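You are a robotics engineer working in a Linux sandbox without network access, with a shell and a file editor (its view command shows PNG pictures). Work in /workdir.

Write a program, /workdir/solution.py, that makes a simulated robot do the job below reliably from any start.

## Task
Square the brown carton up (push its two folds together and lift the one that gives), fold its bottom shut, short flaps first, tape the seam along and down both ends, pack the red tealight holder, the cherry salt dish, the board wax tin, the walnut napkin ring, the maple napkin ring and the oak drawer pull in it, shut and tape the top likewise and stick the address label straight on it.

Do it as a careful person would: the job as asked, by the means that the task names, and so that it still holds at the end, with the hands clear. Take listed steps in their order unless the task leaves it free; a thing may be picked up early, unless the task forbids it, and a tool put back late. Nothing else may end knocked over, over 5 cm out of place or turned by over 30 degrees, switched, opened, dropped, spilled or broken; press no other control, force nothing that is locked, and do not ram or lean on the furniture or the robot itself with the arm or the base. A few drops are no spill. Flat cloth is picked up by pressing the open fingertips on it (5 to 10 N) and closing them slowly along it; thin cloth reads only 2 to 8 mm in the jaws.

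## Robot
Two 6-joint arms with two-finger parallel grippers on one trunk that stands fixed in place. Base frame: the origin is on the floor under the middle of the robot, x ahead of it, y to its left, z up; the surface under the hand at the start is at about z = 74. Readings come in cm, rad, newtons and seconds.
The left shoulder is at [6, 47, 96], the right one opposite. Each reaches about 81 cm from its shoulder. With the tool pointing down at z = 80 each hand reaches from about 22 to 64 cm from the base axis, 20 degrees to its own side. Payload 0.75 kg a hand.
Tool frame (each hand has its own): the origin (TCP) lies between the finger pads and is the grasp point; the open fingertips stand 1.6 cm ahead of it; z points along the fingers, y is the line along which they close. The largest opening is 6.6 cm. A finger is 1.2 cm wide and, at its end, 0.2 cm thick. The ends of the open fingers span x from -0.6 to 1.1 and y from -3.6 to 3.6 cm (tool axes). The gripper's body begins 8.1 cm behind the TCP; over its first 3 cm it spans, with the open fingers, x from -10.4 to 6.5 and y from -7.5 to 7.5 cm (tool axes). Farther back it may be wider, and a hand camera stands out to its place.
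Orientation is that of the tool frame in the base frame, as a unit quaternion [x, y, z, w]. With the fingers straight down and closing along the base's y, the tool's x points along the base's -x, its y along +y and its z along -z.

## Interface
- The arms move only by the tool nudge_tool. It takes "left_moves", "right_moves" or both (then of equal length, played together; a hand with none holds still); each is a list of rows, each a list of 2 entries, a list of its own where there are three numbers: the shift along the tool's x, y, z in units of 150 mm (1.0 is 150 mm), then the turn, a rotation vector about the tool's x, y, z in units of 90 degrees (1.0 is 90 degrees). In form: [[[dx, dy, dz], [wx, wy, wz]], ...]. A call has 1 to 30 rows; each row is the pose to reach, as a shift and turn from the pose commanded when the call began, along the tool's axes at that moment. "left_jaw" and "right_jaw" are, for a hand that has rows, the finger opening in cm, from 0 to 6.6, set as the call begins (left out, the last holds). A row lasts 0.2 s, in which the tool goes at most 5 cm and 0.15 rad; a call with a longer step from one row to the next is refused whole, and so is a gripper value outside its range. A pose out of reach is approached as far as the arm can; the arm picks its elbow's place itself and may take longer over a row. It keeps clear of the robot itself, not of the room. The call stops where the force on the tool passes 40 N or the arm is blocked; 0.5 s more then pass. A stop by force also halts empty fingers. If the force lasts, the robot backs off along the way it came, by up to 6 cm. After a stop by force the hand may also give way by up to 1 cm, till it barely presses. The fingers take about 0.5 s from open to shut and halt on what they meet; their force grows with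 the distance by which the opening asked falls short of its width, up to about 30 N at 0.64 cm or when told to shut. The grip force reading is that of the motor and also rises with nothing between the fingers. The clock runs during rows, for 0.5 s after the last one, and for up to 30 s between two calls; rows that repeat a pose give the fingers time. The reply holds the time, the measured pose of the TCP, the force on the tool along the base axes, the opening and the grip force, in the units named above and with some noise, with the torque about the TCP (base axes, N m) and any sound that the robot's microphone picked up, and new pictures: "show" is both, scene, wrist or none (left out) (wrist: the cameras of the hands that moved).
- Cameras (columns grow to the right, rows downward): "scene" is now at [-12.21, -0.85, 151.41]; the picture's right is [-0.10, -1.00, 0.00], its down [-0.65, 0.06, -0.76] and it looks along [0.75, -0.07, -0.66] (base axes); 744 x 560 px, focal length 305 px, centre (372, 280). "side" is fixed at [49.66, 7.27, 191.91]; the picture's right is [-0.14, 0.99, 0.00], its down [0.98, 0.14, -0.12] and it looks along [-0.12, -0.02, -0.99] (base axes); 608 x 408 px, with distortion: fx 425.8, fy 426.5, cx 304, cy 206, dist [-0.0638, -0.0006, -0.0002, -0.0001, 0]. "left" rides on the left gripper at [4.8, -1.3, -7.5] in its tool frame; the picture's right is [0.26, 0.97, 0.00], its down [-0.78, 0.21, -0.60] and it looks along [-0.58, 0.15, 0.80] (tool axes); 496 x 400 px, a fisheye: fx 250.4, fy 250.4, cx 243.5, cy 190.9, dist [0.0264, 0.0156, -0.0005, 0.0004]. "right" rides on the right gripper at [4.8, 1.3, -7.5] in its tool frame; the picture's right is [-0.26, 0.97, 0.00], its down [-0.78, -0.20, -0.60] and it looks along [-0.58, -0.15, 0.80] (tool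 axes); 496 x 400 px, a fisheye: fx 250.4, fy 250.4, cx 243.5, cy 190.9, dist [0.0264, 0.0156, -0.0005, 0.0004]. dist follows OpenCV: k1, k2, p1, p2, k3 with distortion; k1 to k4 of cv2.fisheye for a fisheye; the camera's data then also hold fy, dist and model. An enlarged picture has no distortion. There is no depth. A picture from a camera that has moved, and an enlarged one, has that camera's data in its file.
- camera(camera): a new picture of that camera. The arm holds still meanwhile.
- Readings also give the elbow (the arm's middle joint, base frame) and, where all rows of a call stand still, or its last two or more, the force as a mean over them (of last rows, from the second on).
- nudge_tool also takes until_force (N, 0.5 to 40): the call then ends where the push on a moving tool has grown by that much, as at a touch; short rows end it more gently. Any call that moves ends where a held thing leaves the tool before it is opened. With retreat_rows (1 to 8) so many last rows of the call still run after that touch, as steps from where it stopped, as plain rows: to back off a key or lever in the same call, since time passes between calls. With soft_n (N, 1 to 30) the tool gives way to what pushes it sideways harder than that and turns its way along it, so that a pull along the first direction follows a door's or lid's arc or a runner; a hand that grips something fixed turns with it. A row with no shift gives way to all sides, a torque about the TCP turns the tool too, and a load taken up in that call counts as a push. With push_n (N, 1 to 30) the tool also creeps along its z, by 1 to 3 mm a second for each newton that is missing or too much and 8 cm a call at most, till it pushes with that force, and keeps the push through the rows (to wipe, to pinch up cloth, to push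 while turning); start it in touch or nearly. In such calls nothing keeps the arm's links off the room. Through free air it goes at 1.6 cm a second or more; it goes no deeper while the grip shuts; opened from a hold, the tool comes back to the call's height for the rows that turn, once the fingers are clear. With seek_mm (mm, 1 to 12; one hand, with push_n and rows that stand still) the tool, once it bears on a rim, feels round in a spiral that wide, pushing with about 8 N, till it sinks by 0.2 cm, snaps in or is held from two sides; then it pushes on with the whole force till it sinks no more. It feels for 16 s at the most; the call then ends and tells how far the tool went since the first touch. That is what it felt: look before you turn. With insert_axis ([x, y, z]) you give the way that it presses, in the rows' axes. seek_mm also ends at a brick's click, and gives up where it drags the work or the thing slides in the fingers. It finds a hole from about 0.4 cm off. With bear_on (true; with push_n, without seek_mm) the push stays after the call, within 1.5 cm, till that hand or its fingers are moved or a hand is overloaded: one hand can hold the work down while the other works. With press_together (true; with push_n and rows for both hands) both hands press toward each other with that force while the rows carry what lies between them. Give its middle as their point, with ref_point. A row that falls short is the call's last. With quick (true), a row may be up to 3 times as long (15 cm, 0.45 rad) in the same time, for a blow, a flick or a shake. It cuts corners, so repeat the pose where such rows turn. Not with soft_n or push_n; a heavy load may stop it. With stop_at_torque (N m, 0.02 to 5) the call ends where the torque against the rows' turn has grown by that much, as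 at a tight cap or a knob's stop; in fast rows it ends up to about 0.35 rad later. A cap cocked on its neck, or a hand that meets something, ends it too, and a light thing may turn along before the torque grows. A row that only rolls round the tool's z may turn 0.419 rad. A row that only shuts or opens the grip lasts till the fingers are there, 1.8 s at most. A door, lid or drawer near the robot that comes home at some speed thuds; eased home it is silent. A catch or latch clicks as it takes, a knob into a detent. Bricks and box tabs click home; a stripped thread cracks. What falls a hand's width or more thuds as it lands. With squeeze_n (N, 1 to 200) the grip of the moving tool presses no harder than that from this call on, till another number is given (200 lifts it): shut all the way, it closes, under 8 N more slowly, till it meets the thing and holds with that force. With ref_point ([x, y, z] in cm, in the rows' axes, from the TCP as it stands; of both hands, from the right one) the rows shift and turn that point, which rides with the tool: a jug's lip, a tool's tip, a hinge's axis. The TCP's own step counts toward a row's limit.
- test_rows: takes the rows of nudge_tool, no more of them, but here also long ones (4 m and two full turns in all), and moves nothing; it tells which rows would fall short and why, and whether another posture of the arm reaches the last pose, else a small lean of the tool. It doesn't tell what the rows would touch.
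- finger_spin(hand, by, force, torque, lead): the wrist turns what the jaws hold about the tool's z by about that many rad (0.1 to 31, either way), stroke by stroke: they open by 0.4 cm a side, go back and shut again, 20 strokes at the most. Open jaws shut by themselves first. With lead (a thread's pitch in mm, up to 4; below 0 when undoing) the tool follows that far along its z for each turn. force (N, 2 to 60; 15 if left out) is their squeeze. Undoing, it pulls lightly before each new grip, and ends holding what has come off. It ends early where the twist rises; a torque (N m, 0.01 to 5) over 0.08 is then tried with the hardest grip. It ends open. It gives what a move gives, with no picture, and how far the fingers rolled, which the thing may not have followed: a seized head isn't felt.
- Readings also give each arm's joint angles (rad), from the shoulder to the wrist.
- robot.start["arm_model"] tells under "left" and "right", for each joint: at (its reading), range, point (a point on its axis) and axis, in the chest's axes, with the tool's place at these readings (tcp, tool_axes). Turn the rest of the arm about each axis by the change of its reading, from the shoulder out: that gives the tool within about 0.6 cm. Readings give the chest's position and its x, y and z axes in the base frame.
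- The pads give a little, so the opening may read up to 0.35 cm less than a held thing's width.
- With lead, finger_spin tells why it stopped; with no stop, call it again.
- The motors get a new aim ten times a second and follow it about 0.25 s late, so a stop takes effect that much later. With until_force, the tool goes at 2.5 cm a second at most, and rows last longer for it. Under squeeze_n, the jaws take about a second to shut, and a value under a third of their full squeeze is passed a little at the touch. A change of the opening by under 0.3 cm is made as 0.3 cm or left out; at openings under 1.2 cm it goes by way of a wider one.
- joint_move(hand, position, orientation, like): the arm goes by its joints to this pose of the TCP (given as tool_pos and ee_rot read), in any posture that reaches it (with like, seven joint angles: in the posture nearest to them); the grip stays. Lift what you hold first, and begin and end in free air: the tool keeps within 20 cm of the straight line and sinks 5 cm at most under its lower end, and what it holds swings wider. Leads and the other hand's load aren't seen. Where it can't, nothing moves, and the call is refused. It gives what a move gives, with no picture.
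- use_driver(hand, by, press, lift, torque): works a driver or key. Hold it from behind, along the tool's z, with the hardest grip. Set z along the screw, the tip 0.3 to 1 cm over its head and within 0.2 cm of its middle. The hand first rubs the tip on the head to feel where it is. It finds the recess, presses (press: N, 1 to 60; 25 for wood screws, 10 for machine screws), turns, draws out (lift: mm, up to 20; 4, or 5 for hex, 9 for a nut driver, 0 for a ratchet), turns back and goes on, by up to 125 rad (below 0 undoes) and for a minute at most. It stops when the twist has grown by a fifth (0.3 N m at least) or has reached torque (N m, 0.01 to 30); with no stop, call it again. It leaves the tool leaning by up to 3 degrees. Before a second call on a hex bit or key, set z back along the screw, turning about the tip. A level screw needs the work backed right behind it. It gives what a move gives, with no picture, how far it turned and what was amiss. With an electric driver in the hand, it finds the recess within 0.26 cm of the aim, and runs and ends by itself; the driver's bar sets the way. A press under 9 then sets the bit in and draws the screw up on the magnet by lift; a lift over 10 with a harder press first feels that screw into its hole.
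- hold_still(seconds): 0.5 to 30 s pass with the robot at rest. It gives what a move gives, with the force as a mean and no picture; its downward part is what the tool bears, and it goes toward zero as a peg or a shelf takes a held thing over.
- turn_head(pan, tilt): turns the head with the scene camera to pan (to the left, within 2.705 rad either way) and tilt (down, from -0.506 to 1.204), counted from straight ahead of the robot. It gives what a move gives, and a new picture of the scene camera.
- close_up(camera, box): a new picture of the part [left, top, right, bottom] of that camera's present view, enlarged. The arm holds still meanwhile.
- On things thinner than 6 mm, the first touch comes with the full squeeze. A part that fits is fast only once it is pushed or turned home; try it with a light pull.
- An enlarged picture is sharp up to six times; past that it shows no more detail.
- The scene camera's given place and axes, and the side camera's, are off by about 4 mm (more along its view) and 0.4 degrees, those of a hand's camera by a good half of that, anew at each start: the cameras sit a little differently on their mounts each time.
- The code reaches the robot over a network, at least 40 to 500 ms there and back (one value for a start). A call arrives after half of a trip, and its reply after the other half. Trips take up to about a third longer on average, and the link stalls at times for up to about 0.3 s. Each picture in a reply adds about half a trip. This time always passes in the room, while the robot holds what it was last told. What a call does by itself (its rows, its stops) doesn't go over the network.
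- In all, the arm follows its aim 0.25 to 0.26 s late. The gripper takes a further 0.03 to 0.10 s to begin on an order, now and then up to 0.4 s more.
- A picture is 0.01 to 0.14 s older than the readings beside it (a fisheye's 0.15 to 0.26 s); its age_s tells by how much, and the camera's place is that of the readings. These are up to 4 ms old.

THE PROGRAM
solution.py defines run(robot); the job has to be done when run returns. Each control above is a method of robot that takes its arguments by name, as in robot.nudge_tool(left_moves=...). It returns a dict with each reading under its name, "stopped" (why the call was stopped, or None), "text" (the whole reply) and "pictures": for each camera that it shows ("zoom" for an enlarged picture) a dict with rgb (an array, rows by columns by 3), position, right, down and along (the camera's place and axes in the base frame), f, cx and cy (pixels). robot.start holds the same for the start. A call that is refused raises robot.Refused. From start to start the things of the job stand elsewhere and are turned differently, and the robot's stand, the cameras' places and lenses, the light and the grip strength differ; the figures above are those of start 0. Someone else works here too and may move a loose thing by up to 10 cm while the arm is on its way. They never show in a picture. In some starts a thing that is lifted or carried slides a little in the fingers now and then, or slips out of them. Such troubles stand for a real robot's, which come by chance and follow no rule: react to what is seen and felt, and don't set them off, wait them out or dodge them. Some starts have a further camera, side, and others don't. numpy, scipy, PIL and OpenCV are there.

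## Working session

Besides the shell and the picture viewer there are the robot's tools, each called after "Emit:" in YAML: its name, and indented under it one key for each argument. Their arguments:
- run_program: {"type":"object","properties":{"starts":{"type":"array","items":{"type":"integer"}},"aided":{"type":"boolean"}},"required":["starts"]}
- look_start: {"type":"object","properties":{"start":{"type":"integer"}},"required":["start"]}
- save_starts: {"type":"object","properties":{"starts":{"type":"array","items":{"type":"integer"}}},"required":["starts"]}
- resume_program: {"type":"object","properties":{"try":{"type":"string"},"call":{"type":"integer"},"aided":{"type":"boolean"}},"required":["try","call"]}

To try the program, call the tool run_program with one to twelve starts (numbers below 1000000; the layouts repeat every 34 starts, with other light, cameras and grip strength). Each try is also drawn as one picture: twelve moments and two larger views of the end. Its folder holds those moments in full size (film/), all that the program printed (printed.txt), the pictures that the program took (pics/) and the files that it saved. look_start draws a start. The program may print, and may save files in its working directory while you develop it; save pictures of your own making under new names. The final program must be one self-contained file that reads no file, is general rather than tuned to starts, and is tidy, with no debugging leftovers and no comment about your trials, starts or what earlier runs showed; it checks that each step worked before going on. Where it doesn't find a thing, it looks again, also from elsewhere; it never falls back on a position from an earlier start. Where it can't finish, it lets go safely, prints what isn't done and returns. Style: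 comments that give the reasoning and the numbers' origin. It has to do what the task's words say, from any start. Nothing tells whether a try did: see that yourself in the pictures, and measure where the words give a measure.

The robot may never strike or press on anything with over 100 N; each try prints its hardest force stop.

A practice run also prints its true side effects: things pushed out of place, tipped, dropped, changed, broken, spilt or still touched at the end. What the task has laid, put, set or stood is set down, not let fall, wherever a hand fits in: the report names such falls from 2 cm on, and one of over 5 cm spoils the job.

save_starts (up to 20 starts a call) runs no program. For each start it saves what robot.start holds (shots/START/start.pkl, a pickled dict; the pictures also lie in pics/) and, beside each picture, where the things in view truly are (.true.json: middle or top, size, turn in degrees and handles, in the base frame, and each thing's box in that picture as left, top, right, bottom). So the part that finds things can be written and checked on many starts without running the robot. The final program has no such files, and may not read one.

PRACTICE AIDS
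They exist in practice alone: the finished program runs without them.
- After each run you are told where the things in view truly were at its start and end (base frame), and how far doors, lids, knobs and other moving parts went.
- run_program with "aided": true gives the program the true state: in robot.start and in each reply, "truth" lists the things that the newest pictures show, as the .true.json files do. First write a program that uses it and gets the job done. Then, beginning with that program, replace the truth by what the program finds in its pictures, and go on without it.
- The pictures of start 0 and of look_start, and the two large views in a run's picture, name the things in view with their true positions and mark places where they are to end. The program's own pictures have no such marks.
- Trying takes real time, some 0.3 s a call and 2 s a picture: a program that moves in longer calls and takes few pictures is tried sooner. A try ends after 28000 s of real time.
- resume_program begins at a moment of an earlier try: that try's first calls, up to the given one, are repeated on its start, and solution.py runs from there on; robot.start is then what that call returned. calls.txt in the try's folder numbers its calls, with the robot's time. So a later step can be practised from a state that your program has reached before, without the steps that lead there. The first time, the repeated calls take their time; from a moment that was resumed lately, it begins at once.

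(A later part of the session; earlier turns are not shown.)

```bash
cd /workdir/dev/p; cat e_square.py f_turn.py
```

```text
# ---------------------------------------------------------------------------------------------
# What all steps of the job share
# ---------------------------------------------------------------------------------------------

def poke(arm, point, force=NONE):
    """Fingertips at a point, as upright as the arm's reach of 60 cm to the wrist allows."""
    outward = level(point - arm.shoulder)
    lean = deg(np.arcsin(np.clip((np.linalg.norm(outward) - 55) / 21.6, 0.1, 0.6)))
    return tip_at(point, frame_zx(leaning((-unit(outward), lean)), -outward), force)


def raised(pose, by):
    return pose[0] + by * Z, pose[1]


class Step:
    def __init__(self, bench):
        self.bench, self.body = bench, bench.body
        self.left, self.right = self.body.arms

    @property
    def carton(self):
        return self.bench.carton

    def hands(self, poses, **options):
        """Moves both hands through a list of (left pose, right pose)."""
        self.body.move(*map(list, zip(*poses)), **options)

    def reach(self, poses, **options):
        """Takes both hands to poses through free air."""
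        self.body.move(*(self.body.arc(arm, pose) for arm, pose in zip(self.body.arms, poses)),
                       step=4.8, twist=0.14, **options)

    def fly(self, arm, pose, **options):
        """Takes one hand to a pose through free air."""
        self.body.go(arm, self.body.arc(arm, pose), step=4.8, twist=0.14, **options)

    def rise(self, by, *arms):
        self.body.move(**{arm.name: raised(arm.aim, by) for arm in arms or self.body.arms}, step=2)


# ---------------------------------------------------------------------------------------------
# Squaring the carton up
# ---------------------------------------------------------------------------------------------

CORNER = vec(0.84, 0, 1.6)  # the corner of the shut fingertips on their steeper side


def chisel(point, way, tilt, force=NONE):
    """Shut fingers that lean back from a push along a way, their leading corner at a point."""
    R = frame_zx(leaning((-way, tilt)), way)
    return point - R @ CORNER, R, force


class Squaring(Step):
    # The flat carton opens only if it is pushed close to its creases. The left one is 0.3 cm over
    # the table, and so is the corner of a 1 cm wide fingertip that stands on it at this tilt.
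    TILT = 17

    def fold_poses(self, carton, gaps, height, force=NONE):
        """Both hands out from the flat carton's folds, their corners at a height."""
        return [chisel(level(fold) + (TABLE + height) * Z - gap * way, way, self.TILT, force)
                for fold, way, gap in zip(carton.creases()[::2], (carton.e, -carton.e), gaps)]

    def squeezing_place(self):
        """How to move the flat carton, by as little as will do, so that both hands fit beside it."""
        bench, here = self.bench, self.carton.state[:3]
        outline = rectangle(-19, 19, -13.2, 13.2, 0.5).mean(axis=1)[::2]
        poses = self.fold_poses(Carton([0, 0, 0] + FLAT), (0.5, 2), 0.3)
        hands = swept(poses, 0) - TABLE * Z
        hands = hands[hands[:, 2] < 10]
        tips = np.array([(-20, 0, 0), (21.5, 0, 0)])
        yaws = [here[2]] + list(range(-114, -65, 6))
        spots = np.array(list(itertools.product(here[0] + np.arange(-15, 9), here[1] + np.arange(-12, 13), [0])))
        options = []
        for yaw in yaws:
            def at(points):
                return placed(points, 0, 0, yaw) + spots[:, None]

            room = np.min([bench.room(at(hands)), bench.room(at(outline)) + 1,
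                           at(tips)[..., 0].min(axis=1) - bench.front - 1, spots[:, 0] - 31], axis=0)
            effort = np.hypot(*(spots[:, :2] - here[:2]).T) + 0.25 * abs(wrap(yaw - here[2]))
            merit = np.minimum(room, 2.2) - 0.04 * effort + 2.0 * (effort < 0.01) * (room > 0.9)
            options += [(m, r, x, y, yaw) for m, r, (x, y, _) in zip(merit, room, spots)]
        options.sort(reverse=True)
        tight = min(bench.room(placed(outline, *here)), 0.3) - 0.5
        for _, room, *place in options[:1500]:
            change = np.r_[place[:2] - here[:2], wrap(place[2] - here[2])]
            poses = self.fold_poses(Carton(place + FLAT), (0.5, 2), 0.3)
            if (abs(wrap(place[2] + 90)) < 35 and
                    all(arm.ease(pose) > 10 for arm, pose in zip(self.body.arms, poses)) and
                    all(bench.room(placed(outline, *(here + change * i / 8))) > tight for i in range(1, 8))):
                log('place', here, change, f'room {room:.1f}')
                return change
        raise Trouble('there is no room for the hands beside the carton')

    def drag(self, change):
        """Slides and turns the flat carton under both hands, which grip card better than wood does."""
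        carton = self.carton
        spots = [level(carton.centre + along * carton.e) + (TABLE + top) * Z
                 for along, top in ((-14.5, 0.8), (11, 1.15))]
        if spots[0][1] < spots[1][1] - 10:
            spots.reverse()

        def pressing(share, lift, force=0, rubbing=0):
            poses = []
            for arm, spot in zip(self.body.arms, spots):
                lever = turn(Z, change[2] * share) @ (spot - carton.centre)
                way = level(change) + rad(change[2]) * left_of(lever)
                poses.append(poke(arm, carton.centre + lever + share * level(change) + lift * Z,
                                  force * Z - rubbing * way / max(np.linalg.norm(way), 2)))
            return poses

        self.reach(pressing(0, 10), left_jaw=0, right_jaw=0)
        self.hands([pressing(0, 1), pressing(0, 0, 7)], step=1.5, hold=1)
        self.hands([pressing(share, 0, 7, 4) for share in np.linspace(0, 1, 9)] + [pressing(1, 0, 7)],
                   step=1, hold=1)
        self.hands([pressing(1, 1), pressing(1, 10)], step=2)
        self.bench.retire()
        self.bench.carton = carton.changed([0, 1, 2], carton.state[:3] + change)

    def make_room(self):
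        for _ in range(5):
            change = self.squeezing_place()
            if np.abs(change).max() < 0.01:
                return
            self.drag(change)
            self.bench.see_carton()

    def feel_table(self):
        """Sets both tips down beside the folds; the touch ties the calibration to the table."""
        body, gaps = self.body, (0.6, 1.8)
        self.reach(self.fold_poses(self.carton, gaps, 10), left_jaw=0, right_jaw=0)
        self.hands([self.fold_poses(self.carton, gaps, height) for height in (3, 1.2)], step=1.5)
        heights = None
        for force in (2, 5, 8, 11):
            self.hands([self.fold_poses(self.carton, gaps, 0.2, force * Z)], step=0.4)
            before, heights = heights, np.array([lowest(*body.pose(arm)) - TABLE for arm in body.arms])
            if before is not None and np.all(before - heights < 0.06):
                break
        log('touch', force, heights)
        if np.abs(heights).max() > 0.5:  # the calibration is better than that
            return False
        self.bench.touches += [(arm, *body.joints(arm)) for arm in body.arms]
        self.bench.adjust()
        return True

    def corners(self):
        return [p + R @ CORNER for p, R in map(self.body.pose, self.body.arms)]

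    def squeeze(self, height):
        """Pushes the folds together and lifts the right one. Tells whether the carton gave.

        The left tip stays on the table as a stop. The right one comes in clear of it, since a tip
        that is pushed over the table digs in, and meets its fold at the given height.
        """
        body, u = self.body, self.carton.e
        stop = self.corners()[0]
        fold = level(stop) + TABLE * Z + (LENGTH + WIDTH) * u

        def right(gap, height, force=NONE):
            return chisel(fold + gap * u + height * Z, -u, self.TILT, force)

        aim = height
        for _ in range(3):
            body.go(self.right, [right(2.4, aim + 1.5), right(2, aim + 0.4)], step=0.8)
            aim -= self.corners()[1][2] - TABLE - height - 0.4
            body.go(self.right, right(0.9, aim), step=0.4)
            miss = self.corners()[1][2] - TABLE - height
            if abs(miss) < 0.12:
                break
            aim -= miss
        body.go(self.right, right(0, aim, 1.5 * u), step=0.4)
        log_fold(self, f'met {aim:.2f}')

        def pushing(force, angle):
            gap, lift = WIDTH * (np.cos(rad(angle)) - 1), WIDTH * np.sin(rad(angle - 2))
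            diagonal = (LENGTH + WIDTH + gap) * u + lift * Z
            push = force * unit(diagonal)
            poses = chisel(stop, u, self.TILT, 7 * Z - push), right(gap, aim + lift, push - (angle == 2) * Z)
            return poses, np.linalg.norm(diagonal)

        for force, angle in ((18, 2), (18, 7), (18, 14), (16, 22), (14, 33)):
            poses, span = pushing(force, angle)
            self.hands([poses], step=0.5, hold=1)
            log_fold(self, f'F{force} {angle}')
            left, right_corner = self.corners()
            spare = np.linalg.norm(right_corner - left) - span
            if spare < -0.9:  # a tip has slipped off
                return False
        if spare > 0.9:  # it has been lifted as a whole
            self.hands([pushing(force, angle)[0] for force, angle in ((8, 20), (6, 4), (0, 2))], step=0.8)
        return spare <= 0.9

    def open_up(self, goal):
        """Takes the right fold round the crease next to it, past square to the card's stop.

        The creases spring back by 45 degrees, so 135 leaves 90. Meanwhile both hands slide the
        carton to a goal (x, y, yaw). The left hand has to lean away from the rising wall, and it
        climbs the wall to keep its body over the goods.
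        """
        left, right = self.corners()
        yaw = azimuth(right - left)
        end = vec(*goal[:2], 0) - LENGTH / 2 * heading(goal[2])

        def at(angle):
            share = np.interp(angle, [33, 65], [0, 1])
            u = heading(yaw + share * wrap(goal[2] - yaw))
            A = level(left + share * (end - left)) + (TABLE + CARD) * Z
            wall = u * np.cos(rad(angle)) + Z * np.sin(rad(angle))
            C = A + LENGTH * u + WIDTH * wall
            diagonal = np.interp(angle, [33, 50, 90, 105], [12, 8, 5, 0]) * unit(C - A)
            down = np.interp(angle, [60, 85, 100, 135], [0, 12, 12, 8]) * Z
            climb_by = np.interp(angle, [50, 78], [0, 4])
            hold = A + climb_by * wall + np.interp(angle, [33, 40, 55], [0, 0.25, 0.3]) * (Z - u * (angle > 50))
            return (chisel(hold, u, np.interp(angle, [50, 78], [self.TILT, 30]), -(diagonal @ u) * u),
                    chisel(C, -u, self.TILT, diagonal + down))

        for angles in ((37, 41, 45, 50), (55, 60, 65, 70), (74, 78, 82, 86)):
            self.hands([at(angle) for angle in angles], step=1)
            log_fold(self, f'arc {angles[-1]}')
        p, R, _ = self.left.aim
        u = heading(goal[2])
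        self.body.go(self.left, [(p - 2 * u + 2 * Z, R), (p - 10 * u + 14 * Z, R)], step=2)
        self.bench.retire(self.left)
        self.body.go(self.right, [at(angle)[1] for angle in range(90, 141, 5)], step=1)
        log_fold(self, 'arc 140')
        self.body.wait(12)
        self.body.go(self.right, [(p + 1.5 * Z, R) for p, R, _ in (at(a)[1] for a in range(135, 85, -10))], step=1)
        self.body.shift(self.right, 4 * u + 6 * Z, step=1.5)
        self.bench.retire(self.right)
        self.bench.carton = Carton([*goal, 90] + [0] * 8)

    def run(self):
        if self.carton.corner > 80:  # an earlier attempt has done it after all
            return
        for height in (0.78, 0.65, 0.9, 0.7, 0.85):  # the right fold spans 0.55 to 1.15
            self.make_room()
            if self.feel_table() and self.squeeze(height):
                break
            self.rise(10)
            self.bench.retire()
            self.bench.see_carton()
        else:
            raise Trouble("the carton didn't open")
        self.open_up((38, min(self.carton.centre[1] + 4, 7), -90))
        self.bench.see_carton(shape=[3], reach=4, arm=self.left)
        if self.carton.corner < 75:
            raise Trouble('the carton has sprung back')


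# ---------------------------------------------------------------------------------------------
# Turning the carton: first onto its top flaps, later over onto its taped bottom
# ---------------------------------------------------------------------------------------------

ON_FLAPS, UPRIGHT = HEIGHT / 2 + FLAP, HEIGHT / 2 + CARD / 2  # heights of the tube's middle


def flanks(middle, yaw, roll, tilt=0, gap=0, force=0, load=NONE):
    """Both hands level against the long walls. At roll 0 their fingers are side by side."""
    e = heading(yaw)
    n = left_of(e)
    return [tip_at(middle + side * n * (WIDTH / 2 + CARD + gap),
                   turn(e, side * tilt) @ turn(n, -roll) @ frame_zx(-side * n, -Z),
                   side * force * n + load) for side in (1, -1)]


class Turning(Step):
    SQUEEZE = 10  # lifts the carton by friction and doesn't dent it
    # Where the upright carton is held: so high and with the hands so tilted that they stay over the
    # deck and the neighbours, and still flat enough for the tips to grip.
    HIGH_UP, TILT = 9.2, 12

    def free_place(self, along=None, pull=0.15):
        """Where the carton can stand: x, y, yaw. With along, the hands hold it that far from its middle.

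        The right arm can take the gun down both end walls, and the left one reaches all of the
        carton, only near (36, 0) with the seam at -30 degrees. The pull says how much that counts.
        """
        bench = self.bench
        spots = np.array(list(itertools.product(np.arange(35.5, 42), np.arange(-7.0, 7), [0])))
        points = rectangle(-11.4, 11.4, -8.4, 8.4, 0.5).mean(axis=1)[::2]
        if along is not None:
            points = np.concatenate([points] + [
                swept(flanks(vec(along, 0, self.HIGH_UP), 0, 0, self.TILT, gap), 4.5) for gap in (0, 2)])
        options = []
        for yaw in range(-36, -11, 3):
            room = np.minimum(bench.room(placed(points, 0, 0, yaw) + spots[:, None]),
                              spots[:, 0] - bench.front - 6)
            merit = np.minimum(room, 1.5) - pull * (np.hypot(spots[:, 0] - 36, spots[:, 1]) + abs(yaw + 30) / 3)
            options += [(m, r, x, y, yaw) for m, r, (x, y, _) in zip(merit, room, spots)]
        for _, room, x, y, yaw in sorted(options, reverse=True):
            beyond = flanks(vec(x, y, TABLE + self.HIGH_UP) + 4 * heading(yaw), yaw, 0, self.TILT)
            if all(arm.postures(*pose[:2]) for arm, pose in zip(self.body.arms, beyond)):
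                log('free place', x, y, yaw, f'room {room:.1f}')
                return [x, y, yaw]
        raise Trouble('there is no place for the carton')

    def stand_on_top_flaps(self):
        """The left hand takes the lying carton by its uppermost bottom flap and hangs it upright."""
        body, left, lying = self.body, self.left, self.carton
        standing = Carton(self.free_place() + [lying.corner] + [0] * 8, ON_FLAPS)
        along = HEIGHT / 2 + 5.2  # from the wall's middle to the grip, 3 cm in from the flap's edge
        grip = lying.panels()[2].mean(axis=0) - along * lying.n
        hang = standing.panels()[2].mean(axis=0) + along * Z
        # The hand comes from the left, where its arm is, and tilted, to keep its rail off the deck.
        flat = frame_zy(turn(Z, -30) @ lying.n, Z)
        R = turn(lying.e, -12) @ flat
        hung = (np.column_stack([standing.e, -Z, standing.n]) @
                np.column_stack([lying.e, lying.n, Z]).T @ flat)
        back = grip - 7 * R[:, 2]
        self.fly(left, (back + 14 * Z, R), left_jaw=5)
        body.go(left, [(back + 2 * Z, R), (back, R), (grip + 0.2 * Z, R)], step=2)
        body.jaws(left, 0, rows=5, squeeze_n=200)
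        log_hand(self, 'gripped', left)
        if body.opening(left) < 0.15:
            body.jaws(left, 5)
            raise Trouble('the fingers missed the flap')
        left.load = [(-1.0 * Z, vec(0, 0, 9))]
        body.go(left, (grip + 14 * Z, R), step=1.5)
        body.go(left, [(hang + 7 * Z, hung), (hang + 2 * Z, hung)], step=2, twist=0.1)
        left.load = []
        body.go(left, (hang - 0.2 * Z, hung, 1.5 * Z), step=0.6)
        log_hand(self, 'down', left)
        body.jaws(left, 4)
        clear = hang - 6 * hung[:, 2]
        body.go(left, [(clear, hung), (clear + 3 * Z + 10 * standing.n, hung)], step=2)
        self.bench.retire(left)
        self.bench.carton = standing
        self.bench.see_carton(shape=[3])

    def quarter_turn(self, grip, yaw, extent, goal, goal_yaw, tilt):
        """Takes the carton between both hands, rolls it toward the robot and sets it down.

        The extent is how far the carton reaches from the grip: back, ahead and down. It stays
        just clear of the table all the way.
        """
        back, ahead, down = extent
        self.hands([flanks(grip, yaw, -90, gap=gap) for gap in (2, 0)], step=1.2)
        self.hands([flanks(grip, yaw, -90, force=self.SQUEEZE)], hold=1)
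        log_hand(self, 'squeezed', self.left, self.right)
        poses = []
        for share in np.linspace(0, 1, 10):
            roll = rad(90 * share)
            middle = level(grip + (goal - grip) * share) + (TABLE + 2 + back * np.sin(roll) + down * np.cos(roll)) * Z
            poses.append(flanks(middle, yaw + (goal_yaw - yaw) * share, 90 * share - 90,
                                tilt * share ** 2, force=self.SQUEEZE))
        self.hands(poses, step=1.5, twist=0.09)
        self.hands([flanks(goal - 0.2 * Z, goal_yaw, 0, tilt, force=self.SQUEEZE, load=Z)], step=0.6)
        log_hand(self, 'set down', self.left, self.right)
        self.hands([flanks(goal, goal_yaw, 0, tilt, gap) for gap in (0, 2)], step=1)

    def turn_over(self):
        """Two quarter turns, with a rest on the end wall between them: the wrists can't roll more."""
        carton = self.carton
        height, along = self.HIGH_UP, -2.5  # on its end, the carton is held well over its neighbours
        x, y, yaw = self.free_place(along, pull=0.02)
        half = LENGTH / 2 + CARD
        grip = carton.top - 4 * Z - along * carton.e
        above = flanks(grip + 9 * Z, carton.yaw, -90, 0, 4)
        self.body.swing(self.right, (above[1][0] - 12 * carton.n + 4 * Z, above[1][1]), bend=-1)
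        self.reach(above, left_jaw=4.5, right_jaw=4.5)
        rest_yaw = -15
        rest = vec(max(x - 3, self.bench.front + 6), (y + carton.centre[1]) / 2, TABLE + half - along)
        self.quarter_turn(grip, carton.yaw, (half - along, half + along, grip[2] - TABLE), rest, rest_yaw, 0)
        grip = rest + (height - 4) * heading(rest_yaw)
        self.hands([flanks(rest + 2.5 * Z, rest_yaw, 0, gap=2), flanks(grip + 2.5 * Z, rest_yaw, -90, gap=2)],
                   twist=0.14)
        goal = vec(x, y, TABLE + height) + along * heading(yaw)
        self.quarter_turn(grip, rest_yaw, (height, 0, half - along), goal, yaw, self.TILT)
        self.bench.carton = Carton([x, y, yaw, 180 - carton.corner] + [0] * 4 + [90] * 4, UPRIGHT)
        self.slide(self.free_place(4))
        self.bench.see_carton(shape=[4, 5, 6, 7], reach=3)

    def slide(self, place):
        """With the hands beside the upright carton: takes it beyond its middle and moves it a little."""
        def holding(carton, up=0, **how):
            grip = level(carton.centre) + 4 * carton.e + (TABLE + self.HIGH_UP + up) * Z
            return flanks(grip, carton.yaw, 0, self.TILT, **how)

        here, there = self.carton, self.carton.changed([0, 1, 2], place)
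        self.hands([holding(here, gap=2), holding(here)], step=1.2)
        self.hands([holding(here, force=self.SQUEEZE)], hold=1)
        self.hands([holding(there, force=self.SQUEEZE)], step=0.7, twist=0.03)
        self.hands([holding(there), holding(there, gap=2)], step=1)
        self.hands([holding(there, 18, gap=5)], step=2.5)
        self.bench.retire()
        self.bench.carton = there
```

```bash
cd /workdir/dev/p; cat g_fold.py j_label.py; cat ../u2.py; ls /workdir/runs | tail -12; ls /workdir/runs/079_*3 | head -20
```

```text
# ---------------------------------------------------------------------------------------------
# Folding the flaps at the carton's upper end
# ---------------------------------------------------------------------------------------------

def on_flap(angle, radius, force=0):
    """A fingertip on the outer face of a flap: (inward, up) from the crease, and the flap's push."""
    along = vec(np.sin(rad(angle)), np.cos(rad(angle)))
    out = vec(-along[1], along[0])
    return radius * along + CARD * out, force * out


def in_air(inward, up):
    return vec(inward, up), vec(0, 0)


class Folding(Step):
    """Opposite flaps are always pushed at once, since the carton is too light to stay put."""

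    def at_short_flaps(self, spot, push, leans):
        """Left hand at the near flap, right hand at the far one, each leaning outward.

        They also lean to their own sides, from tips on the other side of the seam, so that their
        bodies pass between the long flaps.
        """
        carton, poses = self.carton, []
        for side, lean in zip((-1, 1), leans):
            out, aside = side * carton.e, side * carton.n
            point = (carton.top + (LENGTH / 2 + CARD / 2 - spot[0]) * out + 2.5 * aside
                     + (spot[1] - 0.6) * Z)
            poses.append(tip_at(point, frame_zx(leaning((-aside, 15), (out, lean)), -aside),
                                push[1] * Z - push[0] * out))
        return poses

    def at_long_flaps(self, spot, push, lean):
        """Each hand at the long flap on its side, leaning outward, with its block outside."""
        carton, poses = self.carton, []
        for out, block_side in ((carton.n, carton.n), (-carton.n, 0.6 * carton.e - carton.n)):
            point = carton.top + (WIDTH / 2 + CARD / 2 - spot[0]) * out + (spot[1] - 0.2) * Z
            poses.append(tip_at(point, frame_zx(leaning((out, lean)), -block_side),
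                                push[1] * Z - push[0] * out))
        return poses

    def aside(self, poses, by, up):
        return [(pose[0] + side * by * self.carton.n + up * Z, pose[1]) for pose, side in zip(poses, (1, -1))]

    def spread_long_flaps(self):
        """Bends the long flaps out and down, which makes room for the hand that packs."""
        self.reach(self.at_long_flaps(*in_air(-2, 16), 15), left_jaw=0, right_jaw=0)
        self.hands([self.at_long_flaps(*in_air(2.5, up), 12) for up in (10.5, 6.3)], step=2)
        self.hands([self.at_long_flaps(*in_air(*spot), 10)
                    for spot in ((-2, 6.3), (-5, 4.5), (-6.5, 2), (-6.5, 0.3))], step=1)
        self.body.wait(3)
        self.hands([self.at_long_flaps(*in_air(*spot), 12) for spot in ((-5, 4), (-3, 9), (-6, 15))], step=2)
        self.bench.retire()
        self.bench.carton = self.carton.changed([4, 6], -45)
        self.bench.see_carton(shape=[4, 5, 6, 7])

    def fold_short_flaps(self):
        """A crease springs back by up to 60 degrees, so the flaps go well into the carton."""
        start = in_air(-2.8 + min(0, 6.3 * np.sin(rad(self.carton.flaps[SHORT].min()))), 6.3)
        poses = self.at_short_flaps(*start, (15, -8))
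        self.reach(self.aside(poses, 16, 7), left_jaw=0, right_jaw=0)
        self.hands([self.aside(poses, 4, 2.5), poses], step=2.5)
        for angle, radius, force, leans in ((-3, 6.3, 0, (15, -8)), (10, 6.3, 8, (15, -3)),
                                            (35, 6.3, 7, (16, 5)), (65, 6.2, 7, (18, 12)),
                                            (90, 5.6, 7, (18, 14)), (115, 5, 6, (10, 9)),
                                            (138, 4.6, 6, (3, 3)), (149, 4.4, 7, (0, 0))):
            self.hands([self.at_short_flaps(*on_flap(angle, radius, force), leans)], step=1)
            log_flaps(self, f'short {angle}')
        self.body.wait(4)
        self.hands([self.at_short_flaps(*in_air(*spot), leans) for spot, leans in (
            ((3.5, -1), (5, 3)), ((3, 5), (10, 3)), ((3, 9.5), (15, -8)))], step=1.5)
        self.hands([self.aside([arm.aim for arm in self.body.arms], by, up) for by, up in ((5, 2.5), (13, 6))])
        log_flaps(self, 'short free')

    def short_flaps_down(self):
        self.bench.carton = self.carton.changed([5, 7], 88)
        edges = self.bench.see_carton()
        for flap in SHORT:
            down, up = (max(self.carton.flap_fit(edges, flap, angle) for angle in angles)
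                        for angles in (range(76, 125, 4), range(-20, 60, 4)))
            log(f'  flap {flap} down {down:.2f} up {up:.2f}')
            if up > down + 0.1:
                self.bench.carton = self.carton.changed(4 + flap, 0)
        return self.carton.flaps[SHORT].min() > 0

    def fold_long_flaps(self):
        first = min(self.carton.flaps[LONG].min(), 0)
        outside = on_flap(first, 6.5)[0] + vec(-3.2, 0)
        self.reach(self.at_long_flaps(*in_air(outside[0] - 1, 16), 32))
        self.hands([self.at_long_flaps(*in_air(*outside), 32)], step=2.5)

        def push(*stages, **options):
            self.hands([self.at_long_flaps(*on_flap(angle, 6.4, force), 32) for angle, force in stages],
                       step=1, **options)
            log_flaps(self, f'long {stages[-1]}')

        push((first, 0), (first + 12, 4), (max(first + 30, 0), 7))
        # At 25 degrees they meet the edges of short flaps that aren't quite level, and have to
        # wedge them down. The hands stay 1 cm farther apart than aimed, or 3 if that hasn't worked.
        for force in (8, 13, 18, 23):
            push((35, force), hold=2)
            if (self.body.lag(self.left) - self.body.lag(self.right)) @ self.carton.n < 1.8:
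                break
        else:
            push((first, 0))
            raise Trouble('the long flaps jam on the short ones')
        push((60, 8), (80, 8), (91, 10))
        self.body.wait(6)
        self.hands([self.at_long_flaps(*in_air(*spot), 30) for spot in ((4.5, 4), (2, 8), (-4, 13))], step=2)
        self.bench.carton = self.carton.changed([4, 6], 52)

    def hold_shut(self):
        """The open left hand comes down astride the seam before the long flaps have sprung back far."""
        carton, body = self.carton, self.body
        R = frame_zy(-Z + 0.15 * carton.e, carton.n)
        spot = carton.top - 4 * carton.e
        self.bench.retire(self.right)
        self.fly(self.left, tip_at(spot + 9 * Z, R), left_jaw=6.6)
        log_flaps(self, 'above')
        body.go(self.left, [tip_at(spot + 4.5 * Z, R), tip_at(spot + 0.5 * Z, R, 6 * Z), tip_at(spot, R, 15 * Z)],
                step=1)
        log_flaps(self, 'held'); log_hand(self, 'held', self.left)
        self.bench.carton = carton.changed([3, 4, 5, 6, 7], 90)
        self.bench.see_carton()

    def shut(self):
        if self.carton.flaps[LONG].max() < 25:  # else an earlier attempt has got beyond this
            self.fold_short_flaps()
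            if not self.short_flaps_down():
                raise Trouble('a short flap has stayed up')
        self.fold_long_flaps()
        self.hold_shut()


# ---------------------------------------------------------------------------------------------
# The label
# ---------------------------------------------------------------------------------------------

class Labelling(Step):
    NIP = vec(-3.6, 0, 7.5)  # 1.4 cm in from the end that overhangs the feeder's peel bar
    ASIDE = 4.1  # from the seam to the middle of a long flap, where the instruction card shows it

    def __init__(self, bench):
        super().__init__(bench)
        self.slant = None  # of the fingers to the label's length

    @staticmethod
    def nipping(way, slant, tilt):
        """One finger over the other, for a label that points along a way and is tilted down."""
        ahead = turn(Z, slant) @ way
        return turn(left_of(way), tilt) @ frame_zx(ahead, -left_of(ahead))

    def peeling(self, slant, tilt):
        """Poses down to the label's free end (four), and back and up from it."""
        label = self.bench.label
        way, spot = heading(label.place[2]), label.at(self.NIP)
        return [tip_at(spot - back * way + up * Z, self.nipping(way, slant, tilt)) for back, up in (
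            (4, 14), (4, 7), (3.5, 0.5), (0, 0), (1, 0.5), (3, 1.5), (5.5, 4), (6.5, 9), (4, 17))]

    def take(self):
        body, right, label = self.body, self.right, self.bench.label
        self.bench.spot(label)
        # The slant keeps the wrist off the wall beside the feeder, and within reach at the carton.
        options = []
        for slant, tilt, bend in itertools.product(range(-15, -51, -5), range(20, 41, 5), (1, -1)):
            way = self.peeling(slant, tilt)
            room = self.bench.room(swept(way, 2.6), without=[label])
            merit = min(right.ease(*way, bend=bend), 10) + 3 * min(room, 2) + 0.05 * (slant - 2 * abs(tilt - 30))
            options.append((merit, slant, tilt, bend))
        _, self.slant, tilt, bend = max(options)
        log('  label at', label.place.round(1), np.round(max(options), 1))
        way = self.peeling(self.slant, tilt)
        body.swing(right, way[0], bend)
        body.go(right, way[1:3], step=2, right_jaw=2.6)
        log_shot(self, 'label near', None, label.points(), 3)
        body.go(right, way[3], step=1)
        body.jaws(right, 0, rows=6, squeeze_n=200)
        log_label(self, 'nipped')
        body.go(right, way[4:], step=0.7)
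        log_label(self, 'peeled')

    def stick(self):
        """Lays the label on the right long flap, free end first, and presses it on bit by bit."""
        body, left, right, carton = self.body, self.left, self.right, self.carton
        way, middle = -carton.e, carton.top - self.ASIDE * carton.n + 0.1 * Z
        R, pressing = self.nipping(way, self.slant, 35), frame_zx(leaning((carton.n, 38)), -carton.n)

        def press(along):
            spot = middle + along * way
            body.go(left, [tip_at(spot + 2 * Z, pressing), tip_at(spot + Z, pressing),
                           tip_at(spot, pressing, 8 * Z)], step=1)

        def release():
            body.go(left, (left.aim[0] + 2 * Z, pressing), step=1)

        beside = tip_at(middle - 1.5 * way + 19 * Z - 18 * carton.n, R)
        body.swing(right, beside)
        body.go(right, tip_at(middle - 1.5 * way + 11 * Z, R), step=3, twist=0.1)
        log_shot(self, 'label above', None, body.tip(right) + 4 * way, 7)
        log_label(self, 'above')
        body.go(right, [tip_at(middle + along * way + up * Z, R) for along, up in (
            (-1.5, 7), (-1.8, 5.5), (-2.6, 3.5), (-3.3, 1.8), (-3.5, 1.2))], step=1)
        log_label(self, 'laid')
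        self.fly(left, tip_at(middle + 3 * way + 7 * Z + 2 * carton.n, pressing), left_jaw=0)
        press(3.5)
        release()
        press(1)
        body.jaws(right, 0.8, rows=5)
        body.go(right, [tip_at(middle - 6 * way + 1.5 * Z, R), tip_at(middle - 7 * way + 6 * Z, R)], step=0.7)
        body.shift(right, 6 * Z - 8 * carton.n)
        self.bench.retire(right)
        for along in (-1.5, -4):
            release()
            press(along)
        release()
        body.shift(left, 12 * Z + 12 * carton.n)
        self.bench.retire(left)
        log_label(self, 'stuck')

    def inspect(self):
        """By how much the label on the carton is turned from the seam, or None if none is there."""
        edges = self.bench.see_carton(arm=self.left)
        carton, label = self.carton, make_label()
        label.marks, label.spots = rectangle(-5, 5, -3.5, 3.5, 0), label.spots * vec(1, 1, 0)
        label.period, label.foot = 180, carton.top[2] - TABLE
        place, merit = label.find(edges, carton.top - self.ASIDE * carton.n, (5, 5))
        log('  label', place.round(1), f'{merit:.2f} off {wrap(place[2] - carton.yaw, 180):.1f}'); log_view(self, 'label stuck', edges.view)
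        return wrap(place[2] - carton.yaw, 180) if merit > 0.4 else None

    def run(self):
        if self.slant is None or self.inspect() is None:  # an earlier attempt may have left it there
            self.take()
            self.stick()
        askew = self.inspect()
        if askew is None:
            raise Trouble("the label isn't on the carton")
        if abs(askew) > 5:
            print(f'The label is {abs(askew):.0f} degrees askew.')
"""helpers for runs of the new-style program"""
import sys,glob,json,os,pickle
sys.path.insert(0,'/workdir/dev/p')
import numpy as np, cv2
from PIL import Image
np.set_printoptions(precision=2, suppress=True, linewidth=200)
def lib(*files):
    g={}; exec('\n'.join(open('/workdir/dev/p/'+f).read() for f in files),g); return g
def runs(n): return sorted(glob.glob(f'/workdir/runs/{int(n):03d}_*'),key=lambda p:int(p.split('start')[-1]))
def sno(run): return int(run.split('start')[-1])
def loadp(path):
    path=path.replace('.png',''); d=json.load(open(path+'.json'))
    for k in ('position','right','down','along','dist'):
        if k in d: d[k]=np.array(d[k],float)
    d['rgb']=np.array(Image.open(path+'.png').convert('RGB')); return d
def unp(f):
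    out=[]
    with open(f,'rb') as fh:
        while True:
            try: out.append(pickle.load(fh))
            except EOFError: return out
def shots(run):
    """[(record, path)] of the program's own pictures"""
    fs=[f for f in sorted(glob.glob(run+'/pics/*.png'),key=lambda f:int(os.path.basename(f).split('_')[0])) if not os.path.basename(f).startswith('000')]
    rs=unp(run+'/pics.pkl'); return list(zip(rs,fs[-len(rs):]))
def grid(ims,cols,w=None,out='/tmp/m.png',labels=None):
    ims=[np.array(Image.open(i).convert('RGB')) if isinstance(i,str) else i for i in ims]
    ims=[np.dstack([i]*3) if i.ndim==2 else i for i in ims]
    if w: ims=[cv2.resize(i,(w,int(i.shape[0]*w/i.shape[1])),interpolation=cv2.INTER_AREA) for i in ims]
    H=max(i.shape[0] for i in ims); W=max(i.shape[1] for i in ims); o=np.zeros((H*((len(ims)+cols-1)//cols),W*cols,3),np.uint8)
    for k,i in enumerate(ims):
        i=np.ascontiguousarray(i.astype(np.uint8))
        if labels: cv2.putText(i,str(labels[k]),(3,15),0,0.5,(255,255,0),1,cv2.LINE_AA)
        o[k//cols*H:k//cols*H+i.shape[0],k%cols*W:k%cols*W+i.shape[1]]=i
    Image.fromarray(o).save(out)
078_start7
078_start8
078_start9
079_start12
079_start15
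079_start17
079_start21
079_start22
079_start24
079_start29
079_start3
079_start4
calls.txt
ck_over.pkl
ck_seen.pkl
ck_spread.pkl
ck_square.pkl
ck_stand.pkl
ck_tape1.pkl
film
film.png
log.txt
moves.pkl
pics
pics.pkl
places.txt
printed.txt
solution.py
views.pkl
```

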